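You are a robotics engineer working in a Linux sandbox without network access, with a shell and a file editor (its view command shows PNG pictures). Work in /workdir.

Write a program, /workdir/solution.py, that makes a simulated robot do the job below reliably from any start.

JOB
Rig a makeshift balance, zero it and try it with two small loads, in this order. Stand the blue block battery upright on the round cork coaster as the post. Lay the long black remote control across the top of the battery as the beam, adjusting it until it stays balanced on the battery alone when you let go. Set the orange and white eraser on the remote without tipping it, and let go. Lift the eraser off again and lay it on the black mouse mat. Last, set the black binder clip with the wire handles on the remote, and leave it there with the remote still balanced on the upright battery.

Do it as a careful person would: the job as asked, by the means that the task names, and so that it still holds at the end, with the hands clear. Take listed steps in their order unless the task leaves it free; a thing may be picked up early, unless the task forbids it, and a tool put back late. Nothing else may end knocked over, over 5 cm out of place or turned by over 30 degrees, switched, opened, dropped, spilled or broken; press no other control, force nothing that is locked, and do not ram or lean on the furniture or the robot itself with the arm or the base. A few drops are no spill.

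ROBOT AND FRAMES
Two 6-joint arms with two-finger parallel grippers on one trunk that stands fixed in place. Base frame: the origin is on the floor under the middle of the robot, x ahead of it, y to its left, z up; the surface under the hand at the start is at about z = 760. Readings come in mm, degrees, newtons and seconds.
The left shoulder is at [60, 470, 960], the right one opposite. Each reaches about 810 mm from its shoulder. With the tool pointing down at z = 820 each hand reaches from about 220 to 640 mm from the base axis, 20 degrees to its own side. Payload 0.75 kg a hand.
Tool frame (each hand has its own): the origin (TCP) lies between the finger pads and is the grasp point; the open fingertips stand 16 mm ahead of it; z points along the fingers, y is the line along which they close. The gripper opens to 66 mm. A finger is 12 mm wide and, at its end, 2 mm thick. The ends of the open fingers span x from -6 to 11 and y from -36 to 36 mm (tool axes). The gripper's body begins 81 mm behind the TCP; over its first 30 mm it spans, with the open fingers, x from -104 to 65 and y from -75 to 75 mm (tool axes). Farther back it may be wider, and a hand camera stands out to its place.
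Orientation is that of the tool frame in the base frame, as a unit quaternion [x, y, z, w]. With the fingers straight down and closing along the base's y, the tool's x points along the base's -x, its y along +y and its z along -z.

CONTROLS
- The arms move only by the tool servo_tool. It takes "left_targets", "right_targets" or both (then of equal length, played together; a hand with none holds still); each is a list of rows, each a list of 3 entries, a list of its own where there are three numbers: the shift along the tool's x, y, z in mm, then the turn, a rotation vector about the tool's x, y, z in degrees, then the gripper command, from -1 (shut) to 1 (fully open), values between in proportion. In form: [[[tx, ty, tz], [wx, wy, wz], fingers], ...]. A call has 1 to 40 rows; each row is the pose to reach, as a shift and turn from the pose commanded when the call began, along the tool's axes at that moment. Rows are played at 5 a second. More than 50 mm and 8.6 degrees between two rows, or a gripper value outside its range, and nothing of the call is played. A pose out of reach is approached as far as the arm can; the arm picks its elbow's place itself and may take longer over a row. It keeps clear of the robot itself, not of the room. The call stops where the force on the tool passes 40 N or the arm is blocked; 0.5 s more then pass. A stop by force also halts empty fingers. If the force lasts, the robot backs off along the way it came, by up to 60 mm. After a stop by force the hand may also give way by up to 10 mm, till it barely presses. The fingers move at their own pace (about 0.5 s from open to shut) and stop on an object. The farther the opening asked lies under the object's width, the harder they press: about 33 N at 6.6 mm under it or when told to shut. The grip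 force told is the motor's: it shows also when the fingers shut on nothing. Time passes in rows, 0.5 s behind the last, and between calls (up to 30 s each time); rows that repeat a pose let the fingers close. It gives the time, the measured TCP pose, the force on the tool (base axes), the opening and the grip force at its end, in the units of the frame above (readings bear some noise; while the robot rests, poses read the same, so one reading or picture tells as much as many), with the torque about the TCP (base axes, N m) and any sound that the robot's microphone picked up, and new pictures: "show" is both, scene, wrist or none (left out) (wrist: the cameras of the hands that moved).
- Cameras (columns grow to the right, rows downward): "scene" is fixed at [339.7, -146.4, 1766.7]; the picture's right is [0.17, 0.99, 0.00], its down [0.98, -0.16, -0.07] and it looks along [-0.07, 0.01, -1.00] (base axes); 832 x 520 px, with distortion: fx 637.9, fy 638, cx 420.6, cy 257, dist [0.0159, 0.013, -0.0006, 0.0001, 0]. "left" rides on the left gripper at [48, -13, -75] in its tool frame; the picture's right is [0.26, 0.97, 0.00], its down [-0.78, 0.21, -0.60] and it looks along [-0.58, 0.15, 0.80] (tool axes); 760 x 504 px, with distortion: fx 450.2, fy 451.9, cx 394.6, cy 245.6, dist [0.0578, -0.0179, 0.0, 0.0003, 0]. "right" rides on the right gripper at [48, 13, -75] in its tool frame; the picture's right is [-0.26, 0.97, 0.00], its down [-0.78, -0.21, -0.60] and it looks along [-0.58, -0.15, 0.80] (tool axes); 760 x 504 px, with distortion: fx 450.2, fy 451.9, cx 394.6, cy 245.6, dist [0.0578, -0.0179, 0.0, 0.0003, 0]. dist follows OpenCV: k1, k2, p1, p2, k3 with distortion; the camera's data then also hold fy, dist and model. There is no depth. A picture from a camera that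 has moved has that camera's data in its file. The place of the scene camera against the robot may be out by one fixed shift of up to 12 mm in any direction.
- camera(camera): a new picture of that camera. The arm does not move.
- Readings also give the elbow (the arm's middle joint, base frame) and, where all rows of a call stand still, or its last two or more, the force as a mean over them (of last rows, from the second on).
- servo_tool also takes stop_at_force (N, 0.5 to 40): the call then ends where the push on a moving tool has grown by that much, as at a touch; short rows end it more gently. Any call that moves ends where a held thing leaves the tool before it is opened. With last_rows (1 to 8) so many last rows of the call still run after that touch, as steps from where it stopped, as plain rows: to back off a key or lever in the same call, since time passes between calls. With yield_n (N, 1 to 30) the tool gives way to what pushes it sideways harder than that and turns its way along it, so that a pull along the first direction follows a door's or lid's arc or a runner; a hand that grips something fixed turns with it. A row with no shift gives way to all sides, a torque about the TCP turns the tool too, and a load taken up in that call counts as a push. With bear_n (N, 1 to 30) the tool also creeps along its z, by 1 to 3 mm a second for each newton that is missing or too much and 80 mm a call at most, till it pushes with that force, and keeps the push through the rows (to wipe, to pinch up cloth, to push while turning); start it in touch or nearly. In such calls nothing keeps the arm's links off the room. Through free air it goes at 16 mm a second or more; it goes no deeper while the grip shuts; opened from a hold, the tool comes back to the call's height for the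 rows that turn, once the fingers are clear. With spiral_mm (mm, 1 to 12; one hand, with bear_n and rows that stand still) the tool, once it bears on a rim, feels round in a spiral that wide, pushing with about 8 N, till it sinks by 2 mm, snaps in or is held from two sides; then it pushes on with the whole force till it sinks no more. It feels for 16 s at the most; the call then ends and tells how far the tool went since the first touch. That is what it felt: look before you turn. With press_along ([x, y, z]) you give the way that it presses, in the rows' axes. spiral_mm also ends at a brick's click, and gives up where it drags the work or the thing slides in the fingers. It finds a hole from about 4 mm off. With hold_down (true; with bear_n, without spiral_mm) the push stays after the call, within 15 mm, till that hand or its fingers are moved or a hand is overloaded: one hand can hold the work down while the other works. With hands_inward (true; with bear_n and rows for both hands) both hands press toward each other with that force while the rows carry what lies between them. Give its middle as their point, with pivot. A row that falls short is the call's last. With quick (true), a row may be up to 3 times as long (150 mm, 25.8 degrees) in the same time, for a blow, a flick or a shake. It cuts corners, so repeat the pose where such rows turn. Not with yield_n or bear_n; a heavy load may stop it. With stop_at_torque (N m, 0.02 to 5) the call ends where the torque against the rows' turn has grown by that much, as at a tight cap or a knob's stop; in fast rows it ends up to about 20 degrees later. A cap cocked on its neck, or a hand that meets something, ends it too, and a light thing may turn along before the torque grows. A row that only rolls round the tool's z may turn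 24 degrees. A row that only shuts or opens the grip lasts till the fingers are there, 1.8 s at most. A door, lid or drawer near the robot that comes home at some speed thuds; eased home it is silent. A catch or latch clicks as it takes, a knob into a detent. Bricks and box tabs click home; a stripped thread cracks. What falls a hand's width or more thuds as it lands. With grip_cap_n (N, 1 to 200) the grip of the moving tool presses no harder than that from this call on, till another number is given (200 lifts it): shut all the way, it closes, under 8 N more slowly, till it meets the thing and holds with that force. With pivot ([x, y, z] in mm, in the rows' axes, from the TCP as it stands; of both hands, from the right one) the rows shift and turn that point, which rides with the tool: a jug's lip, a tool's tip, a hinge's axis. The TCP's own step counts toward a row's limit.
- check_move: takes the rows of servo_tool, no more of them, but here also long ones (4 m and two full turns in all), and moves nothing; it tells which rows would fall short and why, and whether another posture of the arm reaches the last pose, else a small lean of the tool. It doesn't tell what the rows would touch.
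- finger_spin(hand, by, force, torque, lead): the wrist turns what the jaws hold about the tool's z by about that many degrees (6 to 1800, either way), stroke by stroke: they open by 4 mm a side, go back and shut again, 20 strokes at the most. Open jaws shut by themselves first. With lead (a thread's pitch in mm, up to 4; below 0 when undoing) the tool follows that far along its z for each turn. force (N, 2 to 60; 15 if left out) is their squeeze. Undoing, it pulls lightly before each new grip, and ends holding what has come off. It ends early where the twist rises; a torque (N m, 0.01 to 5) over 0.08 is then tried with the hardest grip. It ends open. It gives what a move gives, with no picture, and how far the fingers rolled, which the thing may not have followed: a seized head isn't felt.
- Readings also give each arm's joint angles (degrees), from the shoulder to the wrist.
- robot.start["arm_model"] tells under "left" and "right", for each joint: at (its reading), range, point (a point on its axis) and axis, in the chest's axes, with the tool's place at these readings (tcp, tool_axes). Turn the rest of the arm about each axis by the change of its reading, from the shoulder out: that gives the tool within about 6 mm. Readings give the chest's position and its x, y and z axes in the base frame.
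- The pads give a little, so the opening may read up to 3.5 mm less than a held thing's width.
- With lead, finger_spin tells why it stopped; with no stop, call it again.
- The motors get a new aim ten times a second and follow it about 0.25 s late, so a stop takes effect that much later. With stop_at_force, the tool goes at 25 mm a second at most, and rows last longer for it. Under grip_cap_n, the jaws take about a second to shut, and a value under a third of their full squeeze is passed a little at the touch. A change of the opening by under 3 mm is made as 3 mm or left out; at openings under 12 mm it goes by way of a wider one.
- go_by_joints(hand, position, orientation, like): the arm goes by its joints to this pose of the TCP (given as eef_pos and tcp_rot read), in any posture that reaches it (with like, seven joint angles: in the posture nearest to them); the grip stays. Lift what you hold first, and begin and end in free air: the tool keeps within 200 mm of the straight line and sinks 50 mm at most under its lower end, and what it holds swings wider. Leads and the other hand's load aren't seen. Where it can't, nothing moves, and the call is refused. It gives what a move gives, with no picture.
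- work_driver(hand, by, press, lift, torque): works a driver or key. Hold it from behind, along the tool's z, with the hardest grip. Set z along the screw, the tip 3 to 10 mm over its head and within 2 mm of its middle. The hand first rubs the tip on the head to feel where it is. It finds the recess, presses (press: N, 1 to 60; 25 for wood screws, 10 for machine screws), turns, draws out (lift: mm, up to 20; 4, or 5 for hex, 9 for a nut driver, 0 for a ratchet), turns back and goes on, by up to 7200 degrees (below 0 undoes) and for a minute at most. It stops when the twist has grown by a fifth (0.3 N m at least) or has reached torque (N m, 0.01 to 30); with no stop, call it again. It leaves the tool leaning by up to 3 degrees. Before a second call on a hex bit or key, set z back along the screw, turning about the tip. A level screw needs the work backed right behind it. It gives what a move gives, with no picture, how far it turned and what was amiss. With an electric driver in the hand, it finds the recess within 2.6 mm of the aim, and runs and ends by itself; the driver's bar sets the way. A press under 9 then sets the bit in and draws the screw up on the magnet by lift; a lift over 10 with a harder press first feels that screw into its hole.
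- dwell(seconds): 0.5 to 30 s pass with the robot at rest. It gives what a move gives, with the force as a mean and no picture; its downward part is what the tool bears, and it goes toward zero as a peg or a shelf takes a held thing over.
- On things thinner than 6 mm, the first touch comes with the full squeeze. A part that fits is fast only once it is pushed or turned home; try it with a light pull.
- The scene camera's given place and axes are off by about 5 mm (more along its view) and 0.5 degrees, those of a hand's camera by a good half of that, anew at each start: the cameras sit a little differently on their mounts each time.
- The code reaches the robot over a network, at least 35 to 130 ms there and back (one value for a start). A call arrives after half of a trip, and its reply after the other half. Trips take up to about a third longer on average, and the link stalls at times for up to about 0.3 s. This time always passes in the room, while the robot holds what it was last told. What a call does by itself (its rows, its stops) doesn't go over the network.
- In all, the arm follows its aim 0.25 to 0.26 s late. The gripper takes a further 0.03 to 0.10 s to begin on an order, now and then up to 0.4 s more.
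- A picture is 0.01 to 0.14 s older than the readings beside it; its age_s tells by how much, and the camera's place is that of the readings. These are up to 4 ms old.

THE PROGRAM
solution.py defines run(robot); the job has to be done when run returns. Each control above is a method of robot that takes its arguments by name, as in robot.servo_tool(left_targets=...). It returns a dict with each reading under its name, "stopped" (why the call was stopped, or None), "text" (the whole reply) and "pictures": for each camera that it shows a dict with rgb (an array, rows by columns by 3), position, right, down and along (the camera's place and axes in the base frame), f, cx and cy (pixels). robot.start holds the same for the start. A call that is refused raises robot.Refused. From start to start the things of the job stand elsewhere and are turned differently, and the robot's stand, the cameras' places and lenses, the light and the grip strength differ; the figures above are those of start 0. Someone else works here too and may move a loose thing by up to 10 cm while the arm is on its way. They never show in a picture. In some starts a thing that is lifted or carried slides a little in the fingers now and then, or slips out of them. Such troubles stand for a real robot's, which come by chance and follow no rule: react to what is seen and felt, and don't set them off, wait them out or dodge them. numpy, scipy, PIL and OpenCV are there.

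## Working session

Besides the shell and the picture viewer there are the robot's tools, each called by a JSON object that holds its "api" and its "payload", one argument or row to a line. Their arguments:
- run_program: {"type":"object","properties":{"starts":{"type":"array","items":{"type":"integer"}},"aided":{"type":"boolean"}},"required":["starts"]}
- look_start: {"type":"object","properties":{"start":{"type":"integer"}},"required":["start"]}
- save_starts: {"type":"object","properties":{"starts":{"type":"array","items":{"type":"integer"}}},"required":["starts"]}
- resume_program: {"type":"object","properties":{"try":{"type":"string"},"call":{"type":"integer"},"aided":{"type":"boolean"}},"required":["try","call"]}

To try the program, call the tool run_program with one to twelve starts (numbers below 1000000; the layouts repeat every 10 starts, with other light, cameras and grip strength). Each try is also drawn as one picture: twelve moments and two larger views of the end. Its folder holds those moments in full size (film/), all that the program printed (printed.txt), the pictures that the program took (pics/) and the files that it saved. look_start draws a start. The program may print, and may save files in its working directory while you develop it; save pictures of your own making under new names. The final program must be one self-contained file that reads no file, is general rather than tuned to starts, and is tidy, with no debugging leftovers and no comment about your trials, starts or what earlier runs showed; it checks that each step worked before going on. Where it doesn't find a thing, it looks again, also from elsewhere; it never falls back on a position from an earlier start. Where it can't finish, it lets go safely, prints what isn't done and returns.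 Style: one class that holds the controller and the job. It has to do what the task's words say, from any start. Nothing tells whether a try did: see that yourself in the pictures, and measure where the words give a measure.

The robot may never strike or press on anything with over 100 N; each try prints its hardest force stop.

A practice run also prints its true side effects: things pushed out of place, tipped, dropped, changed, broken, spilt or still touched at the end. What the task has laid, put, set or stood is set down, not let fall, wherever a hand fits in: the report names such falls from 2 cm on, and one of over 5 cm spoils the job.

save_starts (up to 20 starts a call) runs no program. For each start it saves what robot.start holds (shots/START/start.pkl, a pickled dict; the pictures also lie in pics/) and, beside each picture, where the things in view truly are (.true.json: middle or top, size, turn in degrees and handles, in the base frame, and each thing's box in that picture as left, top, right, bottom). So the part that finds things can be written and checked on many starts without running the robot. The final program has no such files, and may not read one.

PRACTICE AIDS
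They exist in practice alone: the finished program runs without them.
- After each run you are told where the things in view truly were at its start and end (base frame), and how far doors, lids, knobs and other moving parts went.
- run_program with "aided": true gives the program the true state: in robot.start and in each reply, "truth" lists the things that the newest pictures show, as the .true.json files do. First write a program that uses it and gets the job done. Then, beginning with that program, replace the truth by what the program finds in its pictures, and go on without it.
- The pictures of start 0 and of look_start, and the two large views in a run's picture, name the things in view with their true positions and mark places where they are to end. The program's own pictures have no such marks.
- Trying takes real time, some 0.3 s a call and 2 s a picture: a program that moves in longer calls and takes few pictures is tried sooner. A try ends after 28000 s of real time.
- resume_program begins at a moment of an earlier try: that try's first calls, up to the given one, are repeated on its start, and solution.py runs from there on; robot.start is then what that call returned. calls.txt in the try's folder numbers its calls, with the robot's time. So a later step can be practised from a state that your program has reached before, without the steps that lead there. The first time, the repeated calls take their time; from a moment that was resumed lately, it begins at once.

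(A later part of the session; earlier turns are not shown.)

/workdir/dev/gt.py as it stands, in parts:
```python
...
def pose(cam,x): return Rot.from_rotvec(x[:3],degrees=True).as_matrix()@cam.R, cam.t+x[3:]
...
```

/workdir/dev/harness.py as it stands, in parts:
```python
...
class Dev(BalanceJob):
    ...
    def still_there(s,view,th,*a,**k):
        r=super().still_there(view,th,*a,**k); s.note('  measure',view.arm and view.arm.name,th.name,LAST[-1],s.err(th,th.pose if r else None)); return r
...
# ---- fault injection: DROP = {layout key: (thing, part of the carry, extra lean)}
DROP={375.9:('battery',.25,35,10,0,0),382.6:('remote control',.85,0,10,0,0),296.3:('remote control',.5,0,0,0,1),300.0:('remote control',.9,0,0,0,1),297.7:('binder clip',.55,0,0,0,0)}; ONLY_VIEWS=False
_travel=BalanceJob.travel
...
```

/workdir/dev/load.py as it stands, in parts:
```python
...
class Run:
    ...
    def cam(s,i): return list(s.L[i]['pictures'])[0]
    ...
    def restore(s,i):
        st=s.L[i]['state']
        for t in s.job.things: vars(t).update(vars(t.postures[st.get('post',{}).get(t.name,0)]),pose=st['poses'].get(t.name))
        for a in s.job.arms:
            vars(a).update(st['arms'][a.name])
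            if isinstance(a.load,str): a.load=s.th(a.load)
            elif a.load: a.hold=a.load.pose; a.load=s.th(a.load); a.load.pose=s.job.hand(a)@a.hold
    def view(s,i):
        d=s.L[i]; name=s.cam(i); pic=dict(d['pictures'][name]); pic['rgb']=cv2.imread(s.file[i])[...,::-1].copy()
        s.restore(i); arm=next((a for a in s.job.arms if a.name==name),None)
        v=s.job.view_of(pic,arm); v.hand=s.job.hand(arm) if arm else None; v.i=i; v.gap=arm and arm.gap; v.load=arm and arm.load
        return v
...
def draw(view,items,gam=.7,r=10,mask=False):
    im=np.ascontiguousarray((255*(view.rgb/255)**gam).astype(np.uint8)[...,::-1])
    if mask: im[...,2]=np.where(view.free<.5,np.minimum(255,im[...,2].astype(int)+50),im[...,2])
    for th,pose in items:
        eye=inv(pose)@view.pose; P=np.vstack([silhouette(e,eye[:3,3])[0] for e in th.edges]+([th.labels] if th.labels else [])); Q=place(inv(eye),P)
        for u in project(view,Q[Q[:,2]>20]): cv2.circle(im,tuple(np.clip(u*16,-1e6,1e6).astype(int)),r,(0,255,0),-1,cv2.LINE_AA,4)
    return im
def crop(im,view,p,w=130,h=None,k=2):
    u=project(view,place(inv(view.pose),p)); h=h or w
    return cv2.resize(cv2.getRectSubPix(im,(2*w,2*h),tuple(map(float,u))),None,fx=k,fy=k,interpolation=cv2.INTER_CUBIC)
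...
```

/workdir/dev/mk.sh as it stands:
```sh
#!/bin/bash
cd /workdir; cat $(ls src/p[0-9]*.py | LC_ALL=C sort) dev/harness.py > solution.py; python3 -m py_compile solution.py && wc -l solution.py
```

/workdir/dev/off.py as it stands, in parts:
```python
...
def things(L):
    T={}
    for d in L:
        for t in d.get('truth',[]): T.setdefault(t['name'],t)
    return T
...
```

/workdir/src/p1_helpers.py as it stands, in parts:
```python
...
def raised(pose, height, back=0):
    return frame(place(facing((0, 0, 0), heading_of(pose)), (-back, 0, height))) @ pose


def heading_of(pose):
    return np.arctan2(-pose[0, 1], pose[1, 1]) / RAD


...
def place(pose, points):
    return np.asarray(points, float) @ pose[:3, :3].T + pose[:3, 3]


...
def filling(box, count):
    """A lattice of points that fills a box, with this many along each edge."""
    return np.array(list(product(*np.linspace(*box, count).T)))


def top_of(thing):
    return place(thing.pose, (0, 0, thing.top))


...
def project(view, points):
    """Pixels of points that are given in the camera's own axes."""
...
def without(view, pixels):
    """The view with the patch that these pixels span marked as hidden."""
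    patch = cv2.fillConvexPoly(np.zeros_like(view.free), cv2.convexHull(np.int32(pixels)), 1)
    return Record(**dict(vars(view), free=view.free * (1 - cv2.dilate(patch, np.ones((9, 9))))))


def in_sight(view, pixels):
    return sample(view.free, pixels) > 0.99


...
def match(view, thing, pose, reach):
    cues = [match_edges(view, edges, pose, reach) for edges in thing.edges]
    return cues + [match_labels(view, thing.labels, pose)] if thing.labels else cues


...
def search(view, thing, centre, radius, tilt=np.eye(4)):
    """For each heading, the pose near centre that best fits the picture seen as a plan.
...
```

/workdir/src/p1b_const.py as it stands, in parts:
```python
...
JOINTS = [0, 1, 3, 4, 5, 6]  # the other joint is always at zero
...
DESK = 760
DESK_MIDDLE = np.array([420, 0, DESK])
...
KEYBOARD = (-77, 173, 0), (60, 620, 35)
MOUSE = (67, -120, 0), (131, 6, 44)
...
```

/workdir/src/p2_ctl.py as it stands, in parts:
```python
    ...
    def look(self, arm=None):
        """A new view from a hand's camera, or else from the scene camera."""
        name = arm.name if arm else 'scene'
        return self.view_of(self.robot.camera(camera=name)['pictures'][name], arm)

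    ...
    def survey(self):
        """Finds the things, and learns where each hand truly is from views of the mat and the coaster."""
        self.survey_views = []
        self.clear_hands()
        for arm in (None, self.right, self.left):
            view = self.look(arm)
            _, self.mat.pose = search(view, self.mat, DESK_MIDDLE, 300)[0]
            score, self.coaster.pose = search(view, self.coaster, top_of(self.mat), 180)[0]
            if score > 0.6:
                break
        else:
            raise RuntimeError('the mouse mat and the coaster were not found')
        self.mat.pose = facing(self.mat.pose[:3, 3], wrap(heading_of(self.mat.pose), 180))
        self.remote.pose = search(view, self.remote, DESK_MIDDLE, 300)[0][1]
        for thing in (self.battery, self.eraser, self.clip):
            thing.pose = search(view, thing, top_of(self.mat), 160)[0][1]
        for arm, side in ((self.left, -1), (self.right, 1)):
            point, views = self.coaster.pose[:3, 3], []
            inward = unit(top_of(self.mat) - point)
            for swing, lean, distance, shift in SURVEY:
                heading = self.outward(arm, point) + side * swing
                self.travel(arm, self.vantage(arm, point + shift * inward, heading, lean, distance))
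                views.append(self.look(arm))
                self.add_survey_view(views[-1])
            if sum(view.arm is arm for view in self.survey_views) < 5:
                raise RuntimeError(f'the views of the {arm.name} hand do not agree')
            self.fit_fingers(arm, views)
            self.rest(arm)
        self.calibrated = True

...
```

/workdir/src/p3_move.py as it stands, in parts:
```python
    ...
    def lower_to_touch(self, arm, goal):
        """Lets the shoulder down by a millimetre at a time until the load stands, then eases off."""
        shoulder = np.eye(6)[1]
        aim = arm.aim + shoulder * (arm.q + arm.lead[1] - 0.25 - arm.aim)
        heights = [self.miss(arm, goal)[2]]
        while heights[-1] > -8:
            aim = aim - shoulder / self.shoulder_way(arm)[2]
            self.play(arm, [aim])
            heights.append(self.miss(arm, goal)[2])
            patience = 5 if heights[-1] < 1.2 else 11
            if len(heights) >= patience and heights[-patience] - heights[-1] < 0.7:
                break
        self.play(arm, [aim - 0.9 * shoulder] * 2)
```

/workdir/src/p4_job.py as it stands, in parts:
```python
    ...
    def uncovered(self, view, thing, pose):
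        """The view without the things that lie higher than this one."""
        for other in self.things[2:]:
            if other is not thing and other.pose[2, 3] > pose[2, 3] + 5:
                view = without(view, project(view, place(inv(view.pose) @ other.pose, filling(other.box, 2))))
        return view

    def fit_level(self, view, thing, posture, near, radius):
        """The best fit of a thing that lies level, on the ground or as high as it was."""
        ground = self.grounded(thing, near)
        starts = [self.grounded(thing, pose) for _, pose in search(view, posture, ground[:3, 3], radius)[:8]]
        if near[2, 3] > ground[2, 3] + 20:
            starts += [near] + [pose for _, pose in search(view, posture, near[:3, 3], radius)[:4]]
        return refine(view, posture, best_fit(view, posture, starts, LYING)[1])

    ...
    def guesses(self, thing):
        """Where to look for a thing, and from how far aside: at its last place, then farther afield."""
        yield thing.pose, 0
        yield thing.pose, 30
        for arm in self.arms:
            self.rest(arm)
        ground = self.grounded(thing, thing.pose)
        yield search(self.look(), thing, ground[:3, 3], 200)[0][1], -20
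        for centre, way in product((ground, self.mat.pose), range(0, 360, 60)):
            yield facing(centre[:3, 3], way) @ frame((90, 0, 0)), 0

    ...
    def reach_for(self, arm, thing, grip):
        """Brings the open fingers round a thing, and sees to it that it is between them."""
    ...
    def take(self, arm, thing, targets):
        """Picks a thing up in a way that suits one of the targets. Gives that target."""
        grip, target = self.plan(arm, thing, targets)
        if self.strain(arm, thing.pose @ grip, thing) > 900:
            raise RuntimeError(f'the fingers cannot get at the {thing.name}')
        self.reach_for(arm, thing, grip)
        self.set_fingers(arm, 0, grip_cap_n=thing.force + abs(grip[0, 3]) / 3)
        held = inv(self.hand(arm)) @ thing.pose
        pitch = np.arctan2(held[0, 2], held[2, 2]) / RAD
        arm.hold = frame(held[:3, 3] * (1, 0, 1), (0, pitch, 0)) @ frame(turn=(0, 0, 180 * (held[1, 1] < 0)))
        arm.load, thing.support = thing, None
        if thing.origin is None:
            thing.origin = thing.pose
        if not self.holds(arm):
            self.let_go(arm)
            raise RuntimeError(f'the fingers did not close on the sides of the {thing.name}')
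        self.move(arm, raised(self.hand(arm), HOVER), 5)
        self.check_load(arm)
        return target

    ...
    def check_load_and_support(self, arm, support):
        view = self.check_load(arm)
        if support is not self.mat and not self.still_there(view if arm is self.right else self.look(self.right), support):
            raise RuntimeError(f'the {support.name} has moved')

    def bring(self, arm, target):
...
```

View /tmp/a.png

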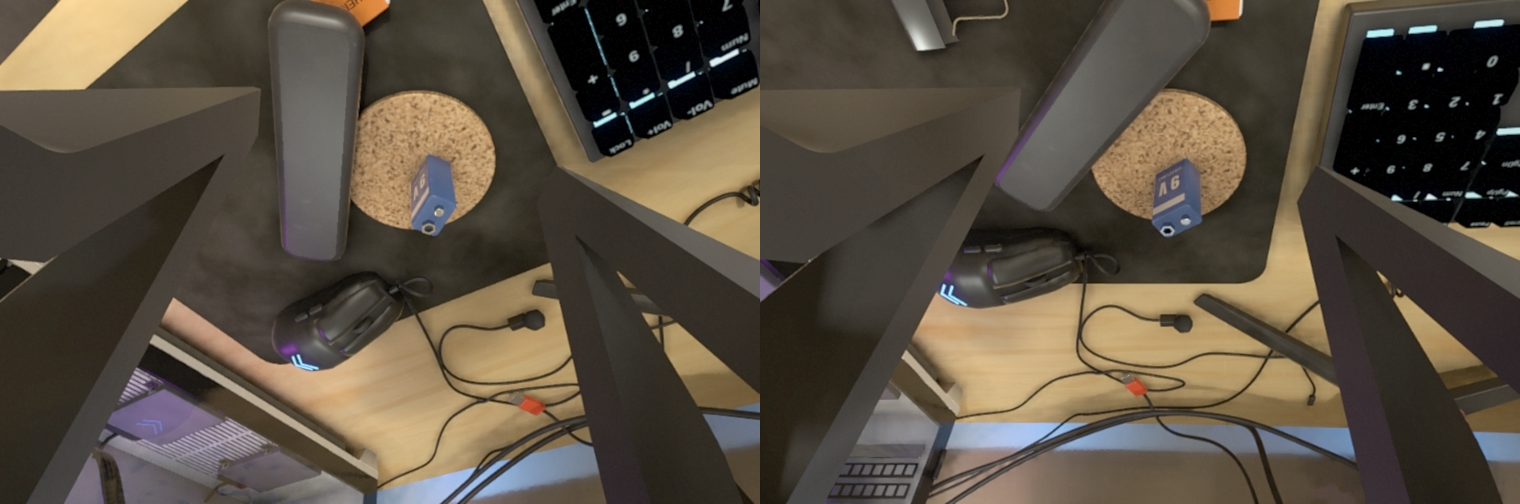

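```bash
cd /workdir; sed -n 1,16p runs/021_start100/trace.txt | cut -c1-150; cd dev; python3 - <<'E'
from load import *
R=Run('021_start100'); j=R.job
v=R.view(R.idx[0]); print(R.idx[:3],R.cam(R.idx[0]))
R.restore(R.idx[1]); 
for t in j.things: print(t.name,t.pose[:3,3],heading_of(t.pose))
S=search(v,j.battery,top_of(j.mat),160); print([(round(s,2),p[:2,3].round()) for s,p in S[:6]])
im=draw(v,[(t,t.pose) for t in j.things[2:]],r=6)
cv2.imwrite('/tmp/a.png',crop(im,v,top_of(j.mat),160,130,3))
E
```

```text
  0     0 PROGRESS 0
  0     0 clear hands
 47   110 left [-1.1 -0.1  0.2  2.9 -1.1 -0.4 -0.0 -0.2 -1.9  0.1 -0.2  0.0  0.4 -3.4 -5.0 -0.3 -0.0 -0.0] [ 4.8  1.7 -0.8  0.1 -0.2 -0.4]
 47   110 right [-1.2  0.2 -0.8  2.0 -0.4 -0.9  0.0  0.2 -2.2  0.4  0.3 -0.0  2.2 -0.9 -4.8 -0.1  0.1  0.1] [ 0.2 -2.5 -3.8 -0.6 -0.4  0.1]
 47   110 views 14 [(0.78, 0.88), (0.8, 0.91), (0.75, 0.88), (0.69, 0.96), (0.66, 0.97), (0.73, 0.87), (0.78, 0.9), (0.81, 0.81), (0.78, 0.77), (0.83,
 47   110 frame off [ 6.1  0.3 -0.0] -0.08
 47   110 PROGRESS 1
 49   115   spot right coaster 0.84 at [436.7 -60.1 762.8] -4 tilt 0.1 | true-est [-0.6  0.4  0.2] yaw 4 tilt 0
 52   123   spot right battery 0.07/0.19/0.16/0.39/0.59/0.29 None
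 54   134   spot right battery 0.09/0.18/0.17/0.41/0.34/0.38 None
 60   160   spot right battery 0.98/0.58/0.41 at [ 414.5 -180.0  763.4] -2 tilt 0.0 | true-est [ 1.4  0.4 -0.4] yaw 2 tilt 0
 60   160 plan battery 0.00 lean 15 heading -2>35 strain 0 0
 64   168   measure right battery 0.98 at [ 414.3 -179.6  762.9] -0 tilt 0.0 | true-est [ 1.6 -0.0  0.1] yaw 0 tilt 0
 69   178   measure right battery 0.74 at [ 414.0 -179.7  762.1] -1 tilt 0.0 | true-est [ 1.9  0.1  0.9] yaw 1 tilt 0
 72   184   load battery gap 26.00 loose 0.77 at [ 413.2 -181.3  776.5] -1 tilt 0.7 | true-est [ 1.7  0.7  1.6] yaw -0 tilt 0
 72   184      tight 0.77
[5, 7, 9] scene
mouse mat [ 426.31 -145.15  760.00] -0.6685432506891402
coaster [434.17 -60.30 763.00] -0.0
battery [ 533.31 -234.15  763.00] 92.80131780716049
remote control [ 292.86  168.83  760.00] -93.93319835278004
eraser [333.81 -50.12 763.00] 89.31966896733478
binder clip [ 332.52 -176.42  763.00] 91.59085745378746
[(0.78, array([ 533.00, -234.00])), (0.77, array([ 534.00, -235.00])), (0.76, array([ 533.00, -234.00])), (0.76, array([ 414.00, -182.00])), (0.76, array([ 414.00, -182.00])), (0.75, array([ 414.00, -183.00]))]
```

View /tmp/a.png

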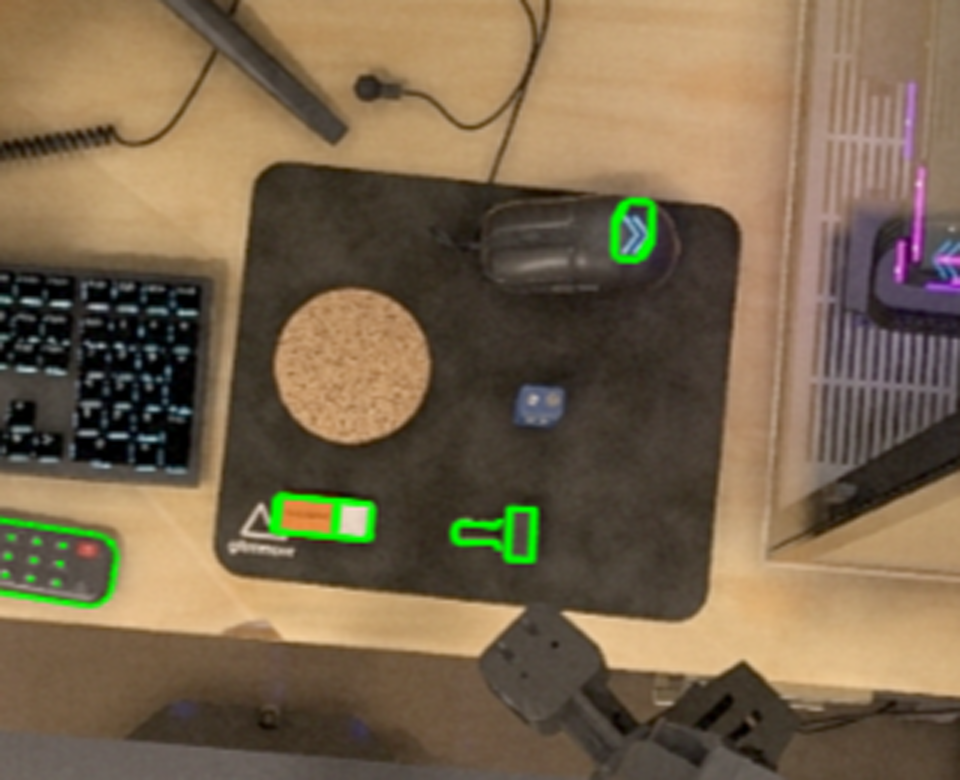

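```bash
cd /workdir; python3 - <<'E'
def sub(f,a,b):
    s=open('src/'+f).read(); assert s.count(a)==1,(f,a,s.count(a)); open('src/'+f,'w').write(s.replace(a,b))
sub('p1_helpers.py','''def in_sight(view, pixels):''','''def without_box(view, pose, box):
    return without(view, project(view, place(inv(view.pose) @ pose, filling(box, 2))))


def in_sight(view, pixels):''')
sub('p4_job.py','''view = without(view, project(view, place(inv(view.pose) @ other.pose, filling(other.box, 2))))''','''view = without_box(view, other.pose, other.box)''')
sub('p4_job.py','''    def fit_level(self''','''    def likeliest(self, view, thing, centre, radius):
        """A thing's likeliest pose in a view from afar, with the keyboard and the mouse left out."""
        for box in (KEYBOARD, MOUSE):
            view = without_box(view, self.mat.pose, box)
        return search(view, thing, centre, radius)[0][1]

    def fit_level(self''')
sub('p4_job.py','yield search(self.look(), thing, ground[:3, 3], 200)[0][1], -20','yield self.likeliest(self.look(), thing, ground[:3, 3], 200), -20')
sub('p2_ctl.py','search(view, self.remote, DESK_MIDDLE, 300)[0][1]','self.likeliest(view, self.remote, DESK_MIDDLE, 300)')
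sub('p2_ctl.py','search(view, thing, top_of(self.mat), 160)[0][1]','self.likeliest(view, thing, top_of(self.mat), 160)')
E
grep -h "EVENT" runs/0{15,16,17,19,20,21}*/trace.txt /dev/null | grep -c .; for d in runs/0{15,16,17,19,20,21}*; do grep -H "EVENT" $d/trace.txt | grep -E "SLID|STOP" | grep -v "force" | awk -v d=$(basename $d) '{ $1=""; print d, substr($0,1,125)}'; done | grep -vE "SLID (eraser|binder clip|battery|remote control) \[ ?-?[0-4]\.0 +-?[0-4]\.0 +-?[0-2]\.0" | head -70
```

```text
179
015_start106  195 408s STOP stopped in row 9 (right hand): the held thing left the tool; the commanded pose is now the measured one
015_start106  195 408s SLID eraser [-18.0 1.0 -61.0] tilt 0>0 yaw -90.0>-90.0 at [329.0, -1.0, 769.0]
015_start109  205 442s SLID battery [ 1.0 2.0 -4.0] tilt 1>0 yaw -89.0>-52.0 at [482.0, -58.0, 800.0]
017_start111  64 145s SLID battery [-51.0 0.0 -19.0] tilt 0>90 yaw -91.0>-81.0 at [399.0, -104.0, 772.0]
017_start112  71 158s SLID battery [-47.0 -13.0 -31.0] tilt 0>90 yaw -91.0>-39.0 at [445.0, -134.0, 772.0]
017_start113  119 250s SLID remote control [-17.0 -29.0 -62.0] tilt 0>19 yaw 14.0>37.0 at [343.0, 4.0, 779.0]
017_start114  108 246s SLID remote control [-42.0 -36.0 -49.0] tilt 0>42 yaw -172.0>-155.0 at [362.0, 25.0, 783.0]
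019_start111  63 144s SLID battery [-50.0 0.0 -19.0] tilt 0>90 yaw -91.0>-81.0 at [401.0, -103.0, 772.0]
019_start112  68 154s SLID battery [-44.0 -17.0 -32.0] tilt 0>90 yaw -90.0>-36.0 at [448.0, -139.0, 772.0]
019_start112  278 617s SLID remote control [-3.0 2.0 -4.0] tilt 0>0 yaw -175.0>-142.0 at [473.0, -45.0, 835.0]
019_start113  107 238s SLID remote control [-16.0 -4.0 -48.0] tilt 0>10 yaw 13.0>26.0 at [364.0, 17.0, 791.0]
020_start111  67 155s SLID battery [-51.0 0.0 -18.0] tilt 0>90 yaw -90.0>-80.0 at [399.0, -103.0, 772.0]
020_start114  109 253s SLID remote control [-10.0 -1.0 -21.0] tilt 0>13 yaw -172.0>-149.0 at [406.0, 26.0, 818.0]
020_start117  152 336s SLID eraser [-95.0 7.0 -51.0] tilt 0>26 yaw -90.0>-147.0 at [412.0, -55.0, 782.0]
020_start118  119 260s STOP stopped in row 24 (left hand): the held thing left the tool; the commanded pose is now the measured one
020_start118  119 260s SLID remote control [-32.0 -33.0 -58.0] tilt 0>20 yaw -169.0>-148.0 at [392.0, 52.0, 778.0]
020_start118  120 266s SLID remote control [122.0 71.0 -58.0] tilt 20>20 yaw -148.0>-148.0 at [392.0, 52.0, 778.0]
020_start118  121 269s SLID remote control [ 25.0 1.0 54.0] tilt 19>20 yaw -148.0>-148.0 at [392.0, 52.0, 778.0]
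020_start118  122 271s SLID remote control [ 3.0 -2.0 8.0] tilt 20>20 yaw -148.0>-148.0 at [392.0, 52.0, 778.0]
020_start118  126 274s SLID remote control [ 3.0 3.0 3.0] tilt 20>20 yaw -148.0>-148.0 at [392.0, 52.0, 778.0]
020_start118  131 278s SLID remote control [ 2.0 0.0 4.0] tilt 20>20 yaw -148.0>-148.0 at [392.0, 52.0, 778.0]
020_start118  135 281s SLID remote control [ 4.0 1.0 5.0] tilt 19>20 yaw -148.0>-148.0 at [392.0, 52.0, 778.0]
020_start118  311 650s SLID binder clip [-35.0 1.0 -80.0] tilt 0>6 yaw 0.0>-27.0 at [441.0, -48.0, 774.0]
020_start118  638 1270s SLID remote control [-1.0 -0.0 -4.0] tilt 0>1 yaw -139.0>-169.0 at [330.0, 171.0, 787.0]
020_start118  700 1412s STOP stopped in row 19 (left hand): the held thing left the tool; the commanded pose is now the measured one
020_start118  700 1412s SLID remote control [-46.0 -18.0 -53.0] tilt 0>17 yaw -169.0>-169.0 at [366.0, 111.0, 776.0]
020_start118  701 1416s SLID remote control [ 73.0 38.0 -38.0] tilt 16>17 yaw -169.0>-169.0 at [366.0, 111.0, 776.0]
020_start118  702 1420s SLID remote control [ 24.0 2.0 52.0] tilt 16>17 yaw -169.0>-169.0 at [366.0, 111.0, 776.0]
020_start118  703 1422s SLID remote control [ 5.0 -1.0 9.0] tilt 16>17 yaw -169.0>-170.0 at [366.0, 110.0, 776.0]
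020_start118  716 1432s SLID remote control [ 3.0 1.0 3.0] tilt 0>1 yaw -178.0>-178.0 at [368.0, 109.0, 771.0]
020_start118  720 1435s SLID remote control [ 3.0 1.0 3.0] tilt 0>1 yaw -178.0>-178.0 at [368.0, 109.0, 771.0]
020_start118  818 1651s STOP stopped in row 11 (left hand): the held thing left the tool; the commanded pose is now the measured one
020_start118  818 1651s SLID remote control [-16.0 -1.0 -52.0] tilt 0>1 yaw -177.0>-179.0 at [376.0, 112.0, 770.0]
020_start118  819 1654s SLID remote control [-3.0 6.0 36.0] tilt -1>1 yaw -179.0>-179.0 at [376.0, 112.0, 770.0]
020_start118  820 1656s SLID remote control [ 7.0 -3.0 10.0] tilt 1>1 yaw -179.0>-179.0 at [376.0, 112.0, 770.0]
021_start100  76 194s SLID battery [-1.0 1.0 -4.0] tilt 0>1 yaw -90.0>-53.0 at [429.0, -61.0, 796.0]
021_start100  139 348s SLID remote control [-3.0 -0.0 -5.0] tilt 0>0 yaw 174.0>-154.0 at [296.0, -23.0, 790.0]
021_start113  108 232s SLID remote control [-13.0 -18.0 -31.0] tilt 0>4 yaw 13.0>11.0 at [276.0, -8.0, 771.0]
021_start114  110 249s SLID remote control [ -8.0 9.0 -63.0] tilt 0>3 yaw -172.0>-149.0 at [377.0, 7.0, 781.0]
021_start114  175 425s SLID remote control [-2.0 -1.0 -7.0] tilt 0>1 yaw -172.0>-139.0 at [430.0, -10.0, 837.0]
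021_start117  108 247s SLID remote control [-15.0 -55.0 -66.0] tilt 0>175 yaw 5.0>-132.0 at [435.0, -54.0, 779.0]
021_start118  219 422s SLID eraser [-0.0 -2.0 4.0] tilt -1>0 yaw -139.0>179.0 at [474.0, -137.0, 769.0]
021_start118  250 484s SLID binder clip [-2.0 1.0 -5.0] tilt 0>4 yaw 0.0>-26.0 at [443.0, -46.0, 857.0]
021_start118  251 487s SLID binder clip [-35.0 -1.0 -75.0] tilt 4>6 yaw -26.0>-26.0 at [443.0, -46.0, 774.0]
```

```bash
cd /workdir; grep -A22 "plan binder" runs/021_start118/trace.txt | tail -24 | cut -c1-150; grep -h "touch" runs/021_start1{00,02,13,14}/trace.txt | cut -c1-80
```

```text
264   524   spot right binder clip 0.64 at [437.9 -54.6 763.0] 62 tilt 0.0 | true-est [-2.4  1.3  2.5] yaw 2 tilt 6
264   524 plan binder clip 0.00 lean 27 heading 62>43 strain 0 0
264   524 plan binder clip 0.00 lean 27 heading 62>43 strain 0 0
268   533   measure right binder clip 0.55 at [437.2 -53.0 763.3] 64 tilt 0.0 | true-est [-3.5  0.1  2.2] yaw -0 tilt 6
273   541   measure right binder clip 0.60 at [437.8 -51.9 763.6] 63 tilt 0.0 | true-est [-4.8  0.0  1.9] yaw 1 tilt 6
276   547   load binder clip gap 31.50 loose 0.69 at [438.5 -50.5 777.1] 64 tilt 8.1 | true-est [-4.3 -0.0  5.1] yaw -0 tilt 6
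276   547      tight 0.47
EVENT 276 547s refit binder clip [ 1.1 -0.0 -1.8  0.1 -8.3 -0.5]
EVENT 276 547s SLID binder clip [-0.0 -0.0 -0.0] tilt 7>6 yaw -26.0>-27.0 at [444.0, -45.0, 790.0]
279   557   load binder clip gap 31.50 loose 0.66 at [481.1  -5.2 852.8] 43 tilt 4.5 | true-est [-1.9  1.2  0.6] yaw -1 tilt 6
279   557      tight 0.67
279   557   measure right remote control 0.83 at [479.4  -7.2 817.4] -48 tilt 0.1 | true-est [-0.8  1.7  0.1] yaw -0 tilt 0
EVENT 281 561s SLID binder clip [-0.0  1.0 -1.0] tilt -2>6 yaw -27.0>-48.0 at [489.0, -1.0, 851.0]
EVENT 317 607s MOVED remote control [ 1.0  1.0  0.0] tilt 0>4 yaw -138.0>-139.0 at [481.0, -9.0, 826.0]
322   611 touch 22 steps [  2.6   0.4  10.5] > [ 1.2  0.4 -3.1]
323   611   load binder clip gap 31.50 loose 0.60 at [478.1  -7.8 831.4] 42 tilt 4.9 | true-est [-2.2  0.9  0.9] yaw -0 tilt 6
323   611      tight 0.58
323   611   measure right remote control 0.61 at [480.2  -6.9 817.7] -49 tilt 0.1 | true-est [-1.2  0.8 -0.2] yaw -0 tilt 4
EVENT 324 613s MOVED remote control [ 0.0  0.0  0.0] tilt 4>0 yaw -139.0>-139.0 at [481.0, -9.0, 826.0]
328   621   spot right remote control 0.77 at [481.3  -6.3 817.2] -49 tilt 0.1 | true-est [-1.5 -0.4  0.2] yaw -0 tilt 0
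330   627   spot right eraser 0.88/0.41 at [ 474.6 -131.2  762.3] 1 tilt 0.1 | true-est [-0.2 -0.3  0.7] yaw -2 tilt 0
332   632   spot right binder clip 0.81 at [474.9 -11.0 836.6] 43 tilt 4.5 | true-est [ 2.7  0.9 -3.9] yaw -1 tilt 3
332   632 PROGRESS 6
332   632 clear hands
 91   210 touch 11 steps [ 0.9  0.8  4.2] > [ 0.7  0.7  0.1]
161   380 touch 12 steps [ 0.9 -0.2  3.8] > [ 0.6  0.4  0.7]
202   459 touch 13 steps [ 0.1  0.8  4.2] > [ 0.1  0.8 -0.9]
237   524 touch 9 steps [-0.2  0.7  4.7] > [-0.2  0.1  0.7]
290   616 touch 17 steps [ 1.1  0.7  4.3] > [ 1.8  0.5  1.0]
 83   173 touch 12 steps [ 1.9  1.2  4.9] > [ 1.3  0.9  0.4]
137   285 touch 17 steps [ 0.8  0.2  4.6] > [ 2.9 -0.5  2.9]
180   370 touch 10 steps [ 1.5  0.2  4.0] > [-0.4 -0.2 -0.1]
216   436 touch 11 steps [-0.5 -0.0  3.4] > [-0.4 -0.2 -1.3]
255   510 touch 12 steps [ 1.1  0.3  4.0] > [-0.1  1.0  0.3]
 78   158 touch 11 steps [ 0.2 -0.2  3.6] > [ 0.2 -0.6  0.4]
174   361 touch 18 steps [ 0.1 -0.1  4.9] > [ 1.1 -0.0  1.9]
215   440 touch 10 steps [ 0.6  0.1  3.4] > [ 1.1  0.6 -0.3]
252   505 touch 11 steps [-0.5 -1.1  3.2] > [-1.0 -0.7 -1.7]
290   578 touch 10 steps [ 0.7 -0.4  3.7] > [ 0.3 -0.7  0.1]
 79   168 touch 10 steps [ 0.3  0.2  3.3] > [ 0.2 -0.0  0.7]
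145   336 touch 9 steps [ 0.7  0.4  3.6] > [ 0.8  0.4  0.5]
193   448 touch 10 steps [-0.3  0.3  3.6] > [ 0.2  0.1  0.7]
241   538 touch 13 steps [ 0.5  0.9  4.1] > [ 0.2  0.7 -0.9]
282   611 touch 13 steps [-0.2  1.1  3.2] > [-0.7 -0.9 -1.5]
325   693 touch 13 steps [-0.2 -0.3  3.3] > [-0.0 -0.1 -0.1]
```

```bash
cd /workdir/dev; cat t_x.py; python3 t_x.py 021_start118 276 324 | cut -c1-190
```

```text
from load import *
R=Run(sys.argv[1]); j=R.job
for i in range(int(sys.argv[2]),int(sys.argv[3])):
    d=R.L[i]
    if d['call']!='servo_tool': print(i,d['call']); continue
    R.restore(i); a=j.right if 'right_targets' in d['kw'] else j.left; j.take_readings(a,d); h=j.hand(a)
    aim=R.L[i+1]['state']['arms'][a.name]['aim']
    print(i,len(d['kw'][a.name+'_targets']),h[:3,3].round(1),'%.0f %.0f'%(heading_of(h),tilt_of(h)),a.q.round(1),'aim-q',(aim-a.q).round(1),d[a.name+'_contact_force'],d[a.name+'_finger_gap'])
276 camera
277 17 [435.70 -52.10 857.80] 64 27 [ 43.60  31.10  84.90  16.30  40.90 -29.10] aim-q [ 0.10 -1.10  0.40 -0.10 -0.30  0.30] [4.0, 4.2, -1.4] 31.5
278 26 [480.90  -5.40 860.50] 43 14 [ 46.90  55.10  36.90   1.40  75.10   4.10] aim-q [ 0.20 -1.90  2.40 -0.20 -1.40  0.40] [11.0, 10.9, 3.4] 31.5
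279 camera
280 8 [477.70  -8.40 845.70] 43 14 [ 47.00  54.30  41.10   1.20  72.00   4.60] aim-q [ 0.20 -2.50  2.40 -0.10 -1.30  0.20] [-8.5, -9.6, -5.4] 31.5
281 6 [479.10  -6.70 849.00] 43 14 [ 47.00  54.40  40.50   1.20  72.10   4.70] aim-q [ 0.20 -2.80  3.00 -0.20 -1.60  0.20] [-0.7, -0.4, -3.8] 31.5
282 5 [478.60  -7.10 847.30] 43 14 [ 47.00  54.20  41.00   1.40  71.70   4.50] aim-q [ 0.30 -2.80  2.50 -0.40 -1.40  0.40] [20.8, 21.9, 0.2] 31.5
283 6 [478.50  -8.00 846.60] 43 14 [ 47.00  54.00  41.70   1.10  71.30   4.70] aim-q [ 0.20 -2.70  1.90 -0.20 -1.10  0.20] [-1.0, -0.3, -6.4] 31.5
284 6 [478.80  -7.80 846.50] 43 15 [ 47.00  53.80  42.10   1.10  70.80   4.60] aim-q [ 0.20 -2.60  1.40 -0.20 -0.50  0.40] [22.8, 24.4, -0.5] 31.5
285 6 [478.10  -7.80 848.30] 43 14 [ 47.00  53.80  41.70   1.20  71.50   4.60] aim-q [ 0.20 -2.70  1.90 -0.40 -0.90  0.40] [-4.1, -4.9, -6.3] 31.5
286 5 [480.00  -6.00 852.20] 43 15 [ 47.00  53.90  40.90   1.20  71.50   4.70] aim-q [ 0.20 -2.50  2.60 -0.30 -1.30  0.30] [-3.0, -3.2, -4.2] 31.5
287 6 [479.90  -6.80 846.80] 43 15 [ 47.10  53.80  42.10   0.90  70.40   4.70] aim-q [ 0.20 -2.40  1.40 -0.00 -0.40  0.40] [13.7, 14.6, -2.0] 31.5
288 5 [478.20  -8.50 848.30] 43 14 [ 47.00  53.70  41.90   1.10  71.40   5.00] aim-q [ 0.20 -2.40  1.70 -0.10 -1.10  0.00] [-7.9, -9.7, -6.8] 31.5
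289 5 [478.80  -6.80 848.80] 43 15 [ 47.00  53.70  41.90   1.30  71.00   4.70] aim-q [ 0.20 -2.30  1.70 -0.30 -0.80  0.20] [17.5, 21.3, 0.5] 31.5
290 5 [478.20  -7.50 851.00] 43 14 [ 47.00  53.80  41.20   1.30  71.90   4.60] aim-q [ 0.30 -2.40  2.30 -0.40 -1.60  0.40] [-11.4, -10.8, -5.9] 31.5
291 6 [480.30  -5.40 852.00] 43 15 [ 47.10  53.60  41.50   1.10  70.80   4.70] aim-q [ 0.20 -2.30  2.00 -0.30 -0.90  0.30] [8.6, 10.7, -0.4] 31.5
292 6 [480.00  -6.60 851.40] 43 15 [ 47.00  53.60  41.50   1.00  71.10   4.90] aim-q [ 0.20 -2.20  2.00 -0.10 -1.00  0.20] [16.9, 18.5, 1.9] 31.5
293 6 [480.30  -6.20 851.30] 43 15 [ 47.00  53.60  41.60   1.00  70.90   4.80] aim-q [ 0.20 -2.20  1.90 -0.20 -0.80  0.20] [1.8, 1.2, -2.3] 31.5
294 6 [478.90  -7.20 848.80] 43 15 [ 47.10  53.60  42.00   1.00  70.90   5.00] aim-q [ 0.20 -2.10  1.50 -0.10 -0.80  0.00] [7.9, 7.8, -0.9] 31.5
295 5 [479.10  -7.00 852.50] 43 15 [ 47.10  53.60  41.40   1.00  71.60   4.90] aim-q [ 0.20 -2.00  2.20 -0.00 -1.40 -0.00] [-3.4, -3.4, -2.1] 31.5
296 6 [480.70  -5.10 853.50] 43 15 [ 47.10  53.60  41.30   1.00  71.00   4.90] aim-q [ 0.10 -2.00  2.30 -0.00 -1.00 -0.10] [2.3, 3.3, -0.5] 31.5
297 7 [480.40  -6.60 853.70] 43 15 [ 47.00  53.50  41.30   0.90  71.30   4.80] aim-q [ 0.20 -1.80  2.20  0.10 -1.30 -0.00] [-10.9, -12.6, -3.1] 31.5
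298 7 [479.50  -6.60 850.70] 43 15 [ 47.00  53.60  41.70   1.20  71.00   4.70] aim-q [ 0.20 -1.80  1.90 -0.10 -1.00  0.00] [-7.3, -7.1, -2.2] 31.5
299 6 [479.70  -6.50 850.70] 43 15 [ 47.00  53.50  41.90   1.10  70.80   4.70] aim-q [ 0.20 -1.60  1.70 -0.10 -0.80  0.00] [13.8, 15.0, 2.2] 31.5
300 6 [478.90  -6.90 852.80] 43 15 [ 47.10  53.50  41.50   1.10  71.50   4.80] aim-q [ 0.20 -1.50  2.10 -0.10 -1.30 -0.00] [-14.8, -15.3, -2.9] 31.5
301 1 [479.30  -6.40 852.90] 43 15 [ 47.10  53.50  41.40   1.20  71.40   4.80] aim-q [ 0.20 -1.20  2.10 -0.10 -1.20  0.00] [4.5, 5.3, 3.7] 31.5
302 1 [479.30  -6.40 852.90] 43 15 [ 47.10  53.50  41.40   1.20  71.40   4.80] aim-q [ 0.20 -1.10  2.10 -0.10 -1.20  0.00] [-5.8, -5.8, 1.1] 31.5
303 1 [479.20  -6.40 852.80] 43 15 [ 47.10  53.50  41.50   1.20  71.30   4.80] aim-q [ 0.20 -1.00  2.10 -0.10 -1.20  0.00] [-15.9, -17.7, -1.6] 31.5
304 1 [479.20  -6.40 852.80] 43 15 [ 47.10  53.50  41.50   1.20  71.30   4.80] aim-q [ 0.20 -0.90  2.10 -0.10 -1.20  0.00] [-8.5, -9.7, 0.8] 31.5
305 1 [479.30  -6.10 852.80] 43 15 [ 47.10  53.60  41.30   1.10  71.40   4.80] aim-q [ 0.20 -0.90  2.30 -0.10 -1.30 -0.00] [5.2, 4.4, 4.5] 31.5
306 1 [479.30  -6.10 851.40] 43 15 [ 47.10  53.70  41.50   1.10  71.20   4.80] aim-q [ 0.20 -0.90  2.10 -0.10 -1.10 -0.00] [7.1, 7.5, 4.8] 31.5
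307 1 [479.30  -6.10 850.40] 43 15 [ 47.10  53.70  41.60   1.20  71.00   4.80] aim-q [ 0.20 -0.80  2.00 -0.10 -0.90  0.00] [4.3, 5.3, 5.4] 31.5
308 1 [478.70  -6.80 846.80] 43 15 [ 47.10  53.70  42.30   1.10  70.50   4.80] aim-q [ 0.10 -0.70  1.30 -0.10 -0.40 -0.00] [6.7, 7.2, 4.3] 31.5
309 1 [478.60  -6.80 846.70] 43 15 [ 47.10  53.70  42.40   1.10  70.50   4.80] aim-q [ 0.10 -0.60  1.20 -0.10 -0.30 -0.00] [-1.0, -1.2, 2.4] 31.5
310 1 [478.40  -6.80 846.40] 43 15 [ 47.10  53.80  42.20   1.10  70.60   4.80] aim-q [ 0.10 -0.60  1.40 -0.10 -0.50  0.00] [4.3, 4.4, 4.8] 31.5
311 1 [477.80  -7.30 845.90] 43 14 [ 47.20  54.00  41.90   0.90  71.10   4.70] aim-q [ 0.10 -0.70  1.70  0.10 -1.00  0.10] [-21.2, -23.7, -1.6] 31.5
312 1 [477.80  -7.20 845.90] 43 14 [ 47.20  54.00  41.80   0.90  71.10   4.70] aim-q [ 0.10 -0.60  1.70  0.10 -1.00  0.10] [-9.8, -9.6, 0.9] 31.5
313 1 [477.80  -7.20 845.80] 43 14 [ 47.20  54.00  41.80   0.90  71.10   4.70] aim-q [ 0.10 -0.50  1.70  0.10 -1.00  0.10] [-6.0, -6.4, 1.8] 31.5
314 1 [477.20  -7.30 843.20] 43 14 [ 47.10  54.20  41.80   1.20  71.20   4.70] aim-q [ 0.10 -0.70  1.80 -0.20 -1.00  0.10] [-20.7, -20.8, -1.3] 31.5
315 1 [477.50  -7.30 842.70] 43 14 [ 47.10  54.30  41.70   1.20  71.20   4.70] aim-q [ 0.10 -0.70  1.80 -0.20 -1.00  0.10] [-12.7, -13.4, 0.6] 31.5
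316 1 [477.60  -7.60 840.40] 43 14 [ 47.10  54.40  42.10   1.20  70.70   4.60] aim-q [ 0.20 -0.60  1.50 -0.20 -0.60  0.10] [8.3, 7.7, 4.3] 31.5
317 1 [477.50  -7.70 839.30] 43 14 [ 47.10  54.40  42.30   1.20  70.60   4.60] aim-q [ 0.20 -0.60  1.30 -0.20 -0.40  0.10] [11.2, 11.9, 5.0] 31.5
318 1 [477.00  -8.90 839.80] 43 14 [ 47.10  54.20  42.40   0.90  70.80   4.60] aim-q [ 0.10 -0.30  1.10  0.10 -0.70  0.10] [-18.0, -21.4, -1.7] 31.5
319 1 [477.50  -8.30 839.40] 43 14 [ 47.10  54.40  42.20   0.90  70.70   4.70] aim-q [ 0.10 -0.40  1.30  0.20 -0.60  0.10] [-20.9, -23.4, -0.8] 31.5
320 1 [477.60  -8.00 839.30] 43 14 [ 47.20  54.50  42.00   0.90  70.80   4.70] aim-q [ 0.10 -0.40  1.50  0.20 -0.70  0.10] [-14.8, -16.2, 1.2] 31.5
321 1 [477.70  -8.00 839.30] 43 14 [ 47.10  54.50  42.00   0.90  70.80   4.70] aim-q [ 0.10 -0.30  1.60  0.20 -0.70  0.10] [-15.2, -17.4, -1.2] 31.5
322 2 [477.90  -7.90 839.10] 43 14 [ 47.10  54.70  41.70   1.00  71.00   4.70] aim-q [ 0.10 -1.40  1.80 -0.00 -0.90  0.10] [6.8, 7.6, 1.1] 31.5
323 camera
```

```bash
cd /workdir/dev; cat > t_jit.py <<'E'
from load import *
rows=[]
for run in sorted(glob.glob('/workdir/runs/02[01]*')+glob.glob('/workdir/runs/019*')):
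    R=Run(os.path.basename(run)); j=R.job
    for l in R.trace.splitlines():
        m=re.match(r' *(\d+) +\d+ touch (\d+) steps (.*)',l)
        if not m: continue
        e,n=int(m[1]),int(m[2]); name='right' if 'right_targets' in R.L[e]['kw'] else 'left'
        Q=np.array([R.L[i][name+'_joint angles'] for i in range(e-n,e)])[:,JOINTS]
        st=R.L[e]['state']['arms'][name]; off=st['aim']-st['q']
        k=e-n; 
        while R.L[k]['call']=='servo_tool': k-=1
        rows.append((Q[0,2],np.abs(np.diff(Q[:,2])).max(),np.ptp(Q[:,2]),off[2],e-n-k,name[0],st['load'][:4],run[-12:-9]+run[-3:],m[3]))
rows.sort()
for r in rows[:34]+rows[34::6]: print('%.0f step %.1f ptp %.1f off %.1f settles %d'%r[:5],*r[5:])
E
python3 t_jit.py
```

```text
41 step 0.6 ptp 1.1 off 1.6 settles 21 r bind 021118 [  2.6   0.4  10.5] > [ 1.2  0.4 -3.1]
54 step 0.3 ptp 0.5 off 0.1 settles 3 l remo 021114 [-0.3  0.3  3.6] > [ 0.2  0.1  0.7]
54 step 0.4 ptp 0.6 off 0.7 settles 7 l remo 021113 [ 0.1 -0.1  4.9] > [ 1.1 -0.0  1.9]
55 step 0.2 ptp 0.4 off 0.4 settles 4 r eras 020118 [-0.1 -0.1  3.8] > [ 0.8 -0.2 -1.2]
55 step 0.3 ptp 0.3 off 0.7 settles 5 l remo 019113 [ 2.1  0.5  4.5] > [ 1.8 -0.1  1.0]
55 step 0.3 ptp 0.4 off -0.3 settles 2 l remo 021100 [ 0.9 -0.2  3.8] > [ 0.6  0.4  0.7]
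56 step 0.1 ptp 0.1 off -0.3 settles 3 r eras 020118 [ 0.3 -0.1  3.5] > [ 0.1  0.4  1.9]
56 step 0.1 ptp 0.2 off 0.5 settles 2 r eras 021118 [ 0.7  0.6  3.9] > [ 0.0  0.9 -1.0]
56 step 0.1 ptp 0.1 off -0.2 settles 6 l remo 020117 [ 0.8 -0.3  3.3] > [ 0.2  0.2  0.3]
56 step 0.2 ptp 0.3 off -0.2 settles 14 l remo 020117 [ 1.3 -0.1  4.2] > [-0.5 -0.4  0.8]
56 step 0.0 ptp 0.0 off 0.3 settles 7 r bind 020117 [ 0.8 -0.0  3.4] > [-0.6 -0.1  0.4]
56 step 0.2 ptp 0.4 off -0.2 settles 5 r eras 020117 [ 1.5 -0.1  4.1] > [-0.8 -0.5 -1.3]
56 step 0.3 ptp 0.4 off 0.2 settles 3 l remo 020111 [ 0.6  0.2  4.7] > [ 0.7 -0.2  1.0]
57 step 0.2 ptp 0.3 off 0.5 settles 3 r bind 020118 [ 0.6  0.1  4.5] > [ 2.9  0.5  1.2]
57 step 0.1 ptp 0.1 off 0.4 settles 3 l remo 019112 [ 1.4  0.1  4.3] > [ 0.7 -0.1  1.0]
57 step 0.5 ptp 0.7 off 0.7 settles 2 r bind 020118 [-0.3  0.3  4.3] > [ 3.2  0.1  1.2]
58 step 0.1 ptp 0.4 off 0.2 settles 3 l remo 021118 [ 2.1  0.5  4.8] > [ 0.4 -0.2  0.4]
58 step 0.5 ptp 0.5 off 1.5 settles 7 r bind 019112 [-0.2  0.8  4.6] > [ 0.9  0.1  0.7]
58 step 0.4 ptp 0.4 off 0.3 settles 2 l remo 021102 [ 0.8  0.2  4.6] > [ 2.9 -0.5  2.9]
58 step 0.1 ptp 0.1 off 0.5 settles 2 r bind 021102 [ 1.1  0.3  4.0] > [-0.1  1.0  0.3]
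58 step 0.2 ptp 0.5 off 0.0 settles 3 l remo 020118 [ 0.6  0.5  4.7] > [-0.6 -0.2  0.8]
58 step 0.4 ptp 0.4 off 1.1 settles 2 r eras 019112 [ 0.8  0.4  4.8] > [ 0.6  0.5 -0.5]
59 step 0.3 ptp 0.3 off -0.1 settles 3 r bind 020111 [-0.2  0.1  4.4] > [-0.1 -0.5  0.6]
59 step 0.2 ptp 0.2 off -0.0 settles 2 l remo 020118 [ 0.5 -0.0  4.2] > [ 0.0 -0.1  0.5]
59 step 0.3 ptp 0.4 off 0.8 settles 2 r batt 021118 [ 0.5 -0.0  4.3] > [ 0.8 -0.0  0.4]
59 step 0.2 ptp 0.2 off 0.4 settles 2 r batt 020118 [ 0.4  0.5  4.0] > [ 1.0  0.4  0.1]
59 step 0.1 ptp 0.2 off 0.3 settles 2 r bind 021114 [-0.2 -0.3  3.3] > [-0.0 -0.1 -0.1]
59 step 0.1 ptp 0.1 off 0.2 settles 4 r batt 020117 [ 1.1  0.4  3.3] > [ 1.6  0.6  0.5]
59 step 0.1 ptp 0.2 off 0.1 settles 2 r batt 021117 [ 0.4  0.3  4.4] > [ 1.2  0.7  0.1]
59 step 0.1 ptp 0.3 off -0.2 settles 6 r eras 020111 [ 0.5  0.2  3.1] > [ 0.1 -0.1  1.2]
60 step 0.1 ptp 0.2 off 0.3 settles 9 r eras 021102 [ 1.5  0.2  4.0] > [-0.4 -0.2 -0.1]
60 step 0.1 ptp 0.4 off 0.1 settles 7 r bind 020118 [ 0.7 -0.5  3.5] > [ 0.2  0.1 -1.1]
60 step 0.2 ptp 0.2 off 0.2 settles 4 r eras 021114 [ 0.5  0.9  4.1] > [ 0.2  0.7 -0.9]
63 step 0.3 ptp 0.4 off 0.1 settles 3 r batt 020111 [ 0.8 -0.5  3.2] > [ 0.8 -0.6  1.4]
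63 step 0.5 ptp 0.7 off 1.5 settles 2 r batt 019112 [ 1.0 -0.1  3.2] > [ 2.2  0.3  1.1]
70 step 0.1 ptp 0.1 off 0.3 settles 9 r bind 019113 [ 1.4  0.3  3.9] > [ 1.1  0.5  0.8]
75 step 0.2 ptp 0.6 off -0.8 settles 3 r batt 019111 [ 0.7 -1.4 18.3] > [-1.3  5.9  0.4]
77 step 0.1 ptp 0.2 off 0.1 settles 2 r batt 021113 [ 0.2 -0.2  3.6] > [ 0.2 -0.6  0.4]
79 step 0.1 ptp 0.2 off -1.2 settles 3 r batt 019111 [-0.3  1.4  3.2] > [-0.1 -0.2 -0.7]
87 step 0.2 ptp 0.4 off 0.3 settles 2 r eras 020118 [ 1.2  0.9  3.5] > [ 2.1  0.9 -1.1]
92 step 0.1 ptp 0.3 off 0.2 settles 2 r eras 021102 [-0.5 -0.0  3.4] > [-0.4 -0.2 -1.3]
111 step 0.1 ptp 0.2 off 0.1 settles 2 l remo 019113 [ 1.0  1.2  3.5] > [-0.2  0.1 -1.2]
127 step 0.1 ptp 0.1 off -0.1 settles 2 l remo 020117 [ 0.6  0.2  4.2] > [ 0.9 -0.3 -0.4]
```

```bash
cd /workdir; python3 - <<'E'
def sub(f,a,b):
    s=open(f).read(); assert s.count(a)==1,(f,a,s.count(a)); open(f,'w').write(s.replace(a,b))
sub('src/p4_job.py','''        self.reach_for(arm, thing, grip)
        self.set_fingers''','''        self.reach_for(arm, thing, grip)
        if thing is self.remote and thing.pose[2, 3] < DESK + 5:  # its round sides need the deepest hold
            self.lower_to_touch(arm, thing.pose @ raised(grip, -3))
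        self.set_fingers''')
sub('src/p3_move.py','until the load stands, then eases off','until hand or load touch, then eases off')
sub('src/p4_job.py','''        if support is not self.mat and not self.still_there(view if arm is self.right else self.look(self.right), support):
            raise RuntimeError(f'the {support.name} has moved')
''','''        if support is self.mat:
            return
        if not self.still_there(view if arm is self.right else self.look(self.right), support):
            raise RuntimeError(f'the {support.name} has moved')
''')
s=open('dev/harness.py').read()
a=s.index('DROP={375.9'); b=s.index('; ONLY_VIEWS')
s=s[:a]+"DROP={}"+s[b:]
open('dev/harness.py','w').write(s)
E
dev/mk.sh
```

```text
1351 solution.py
```

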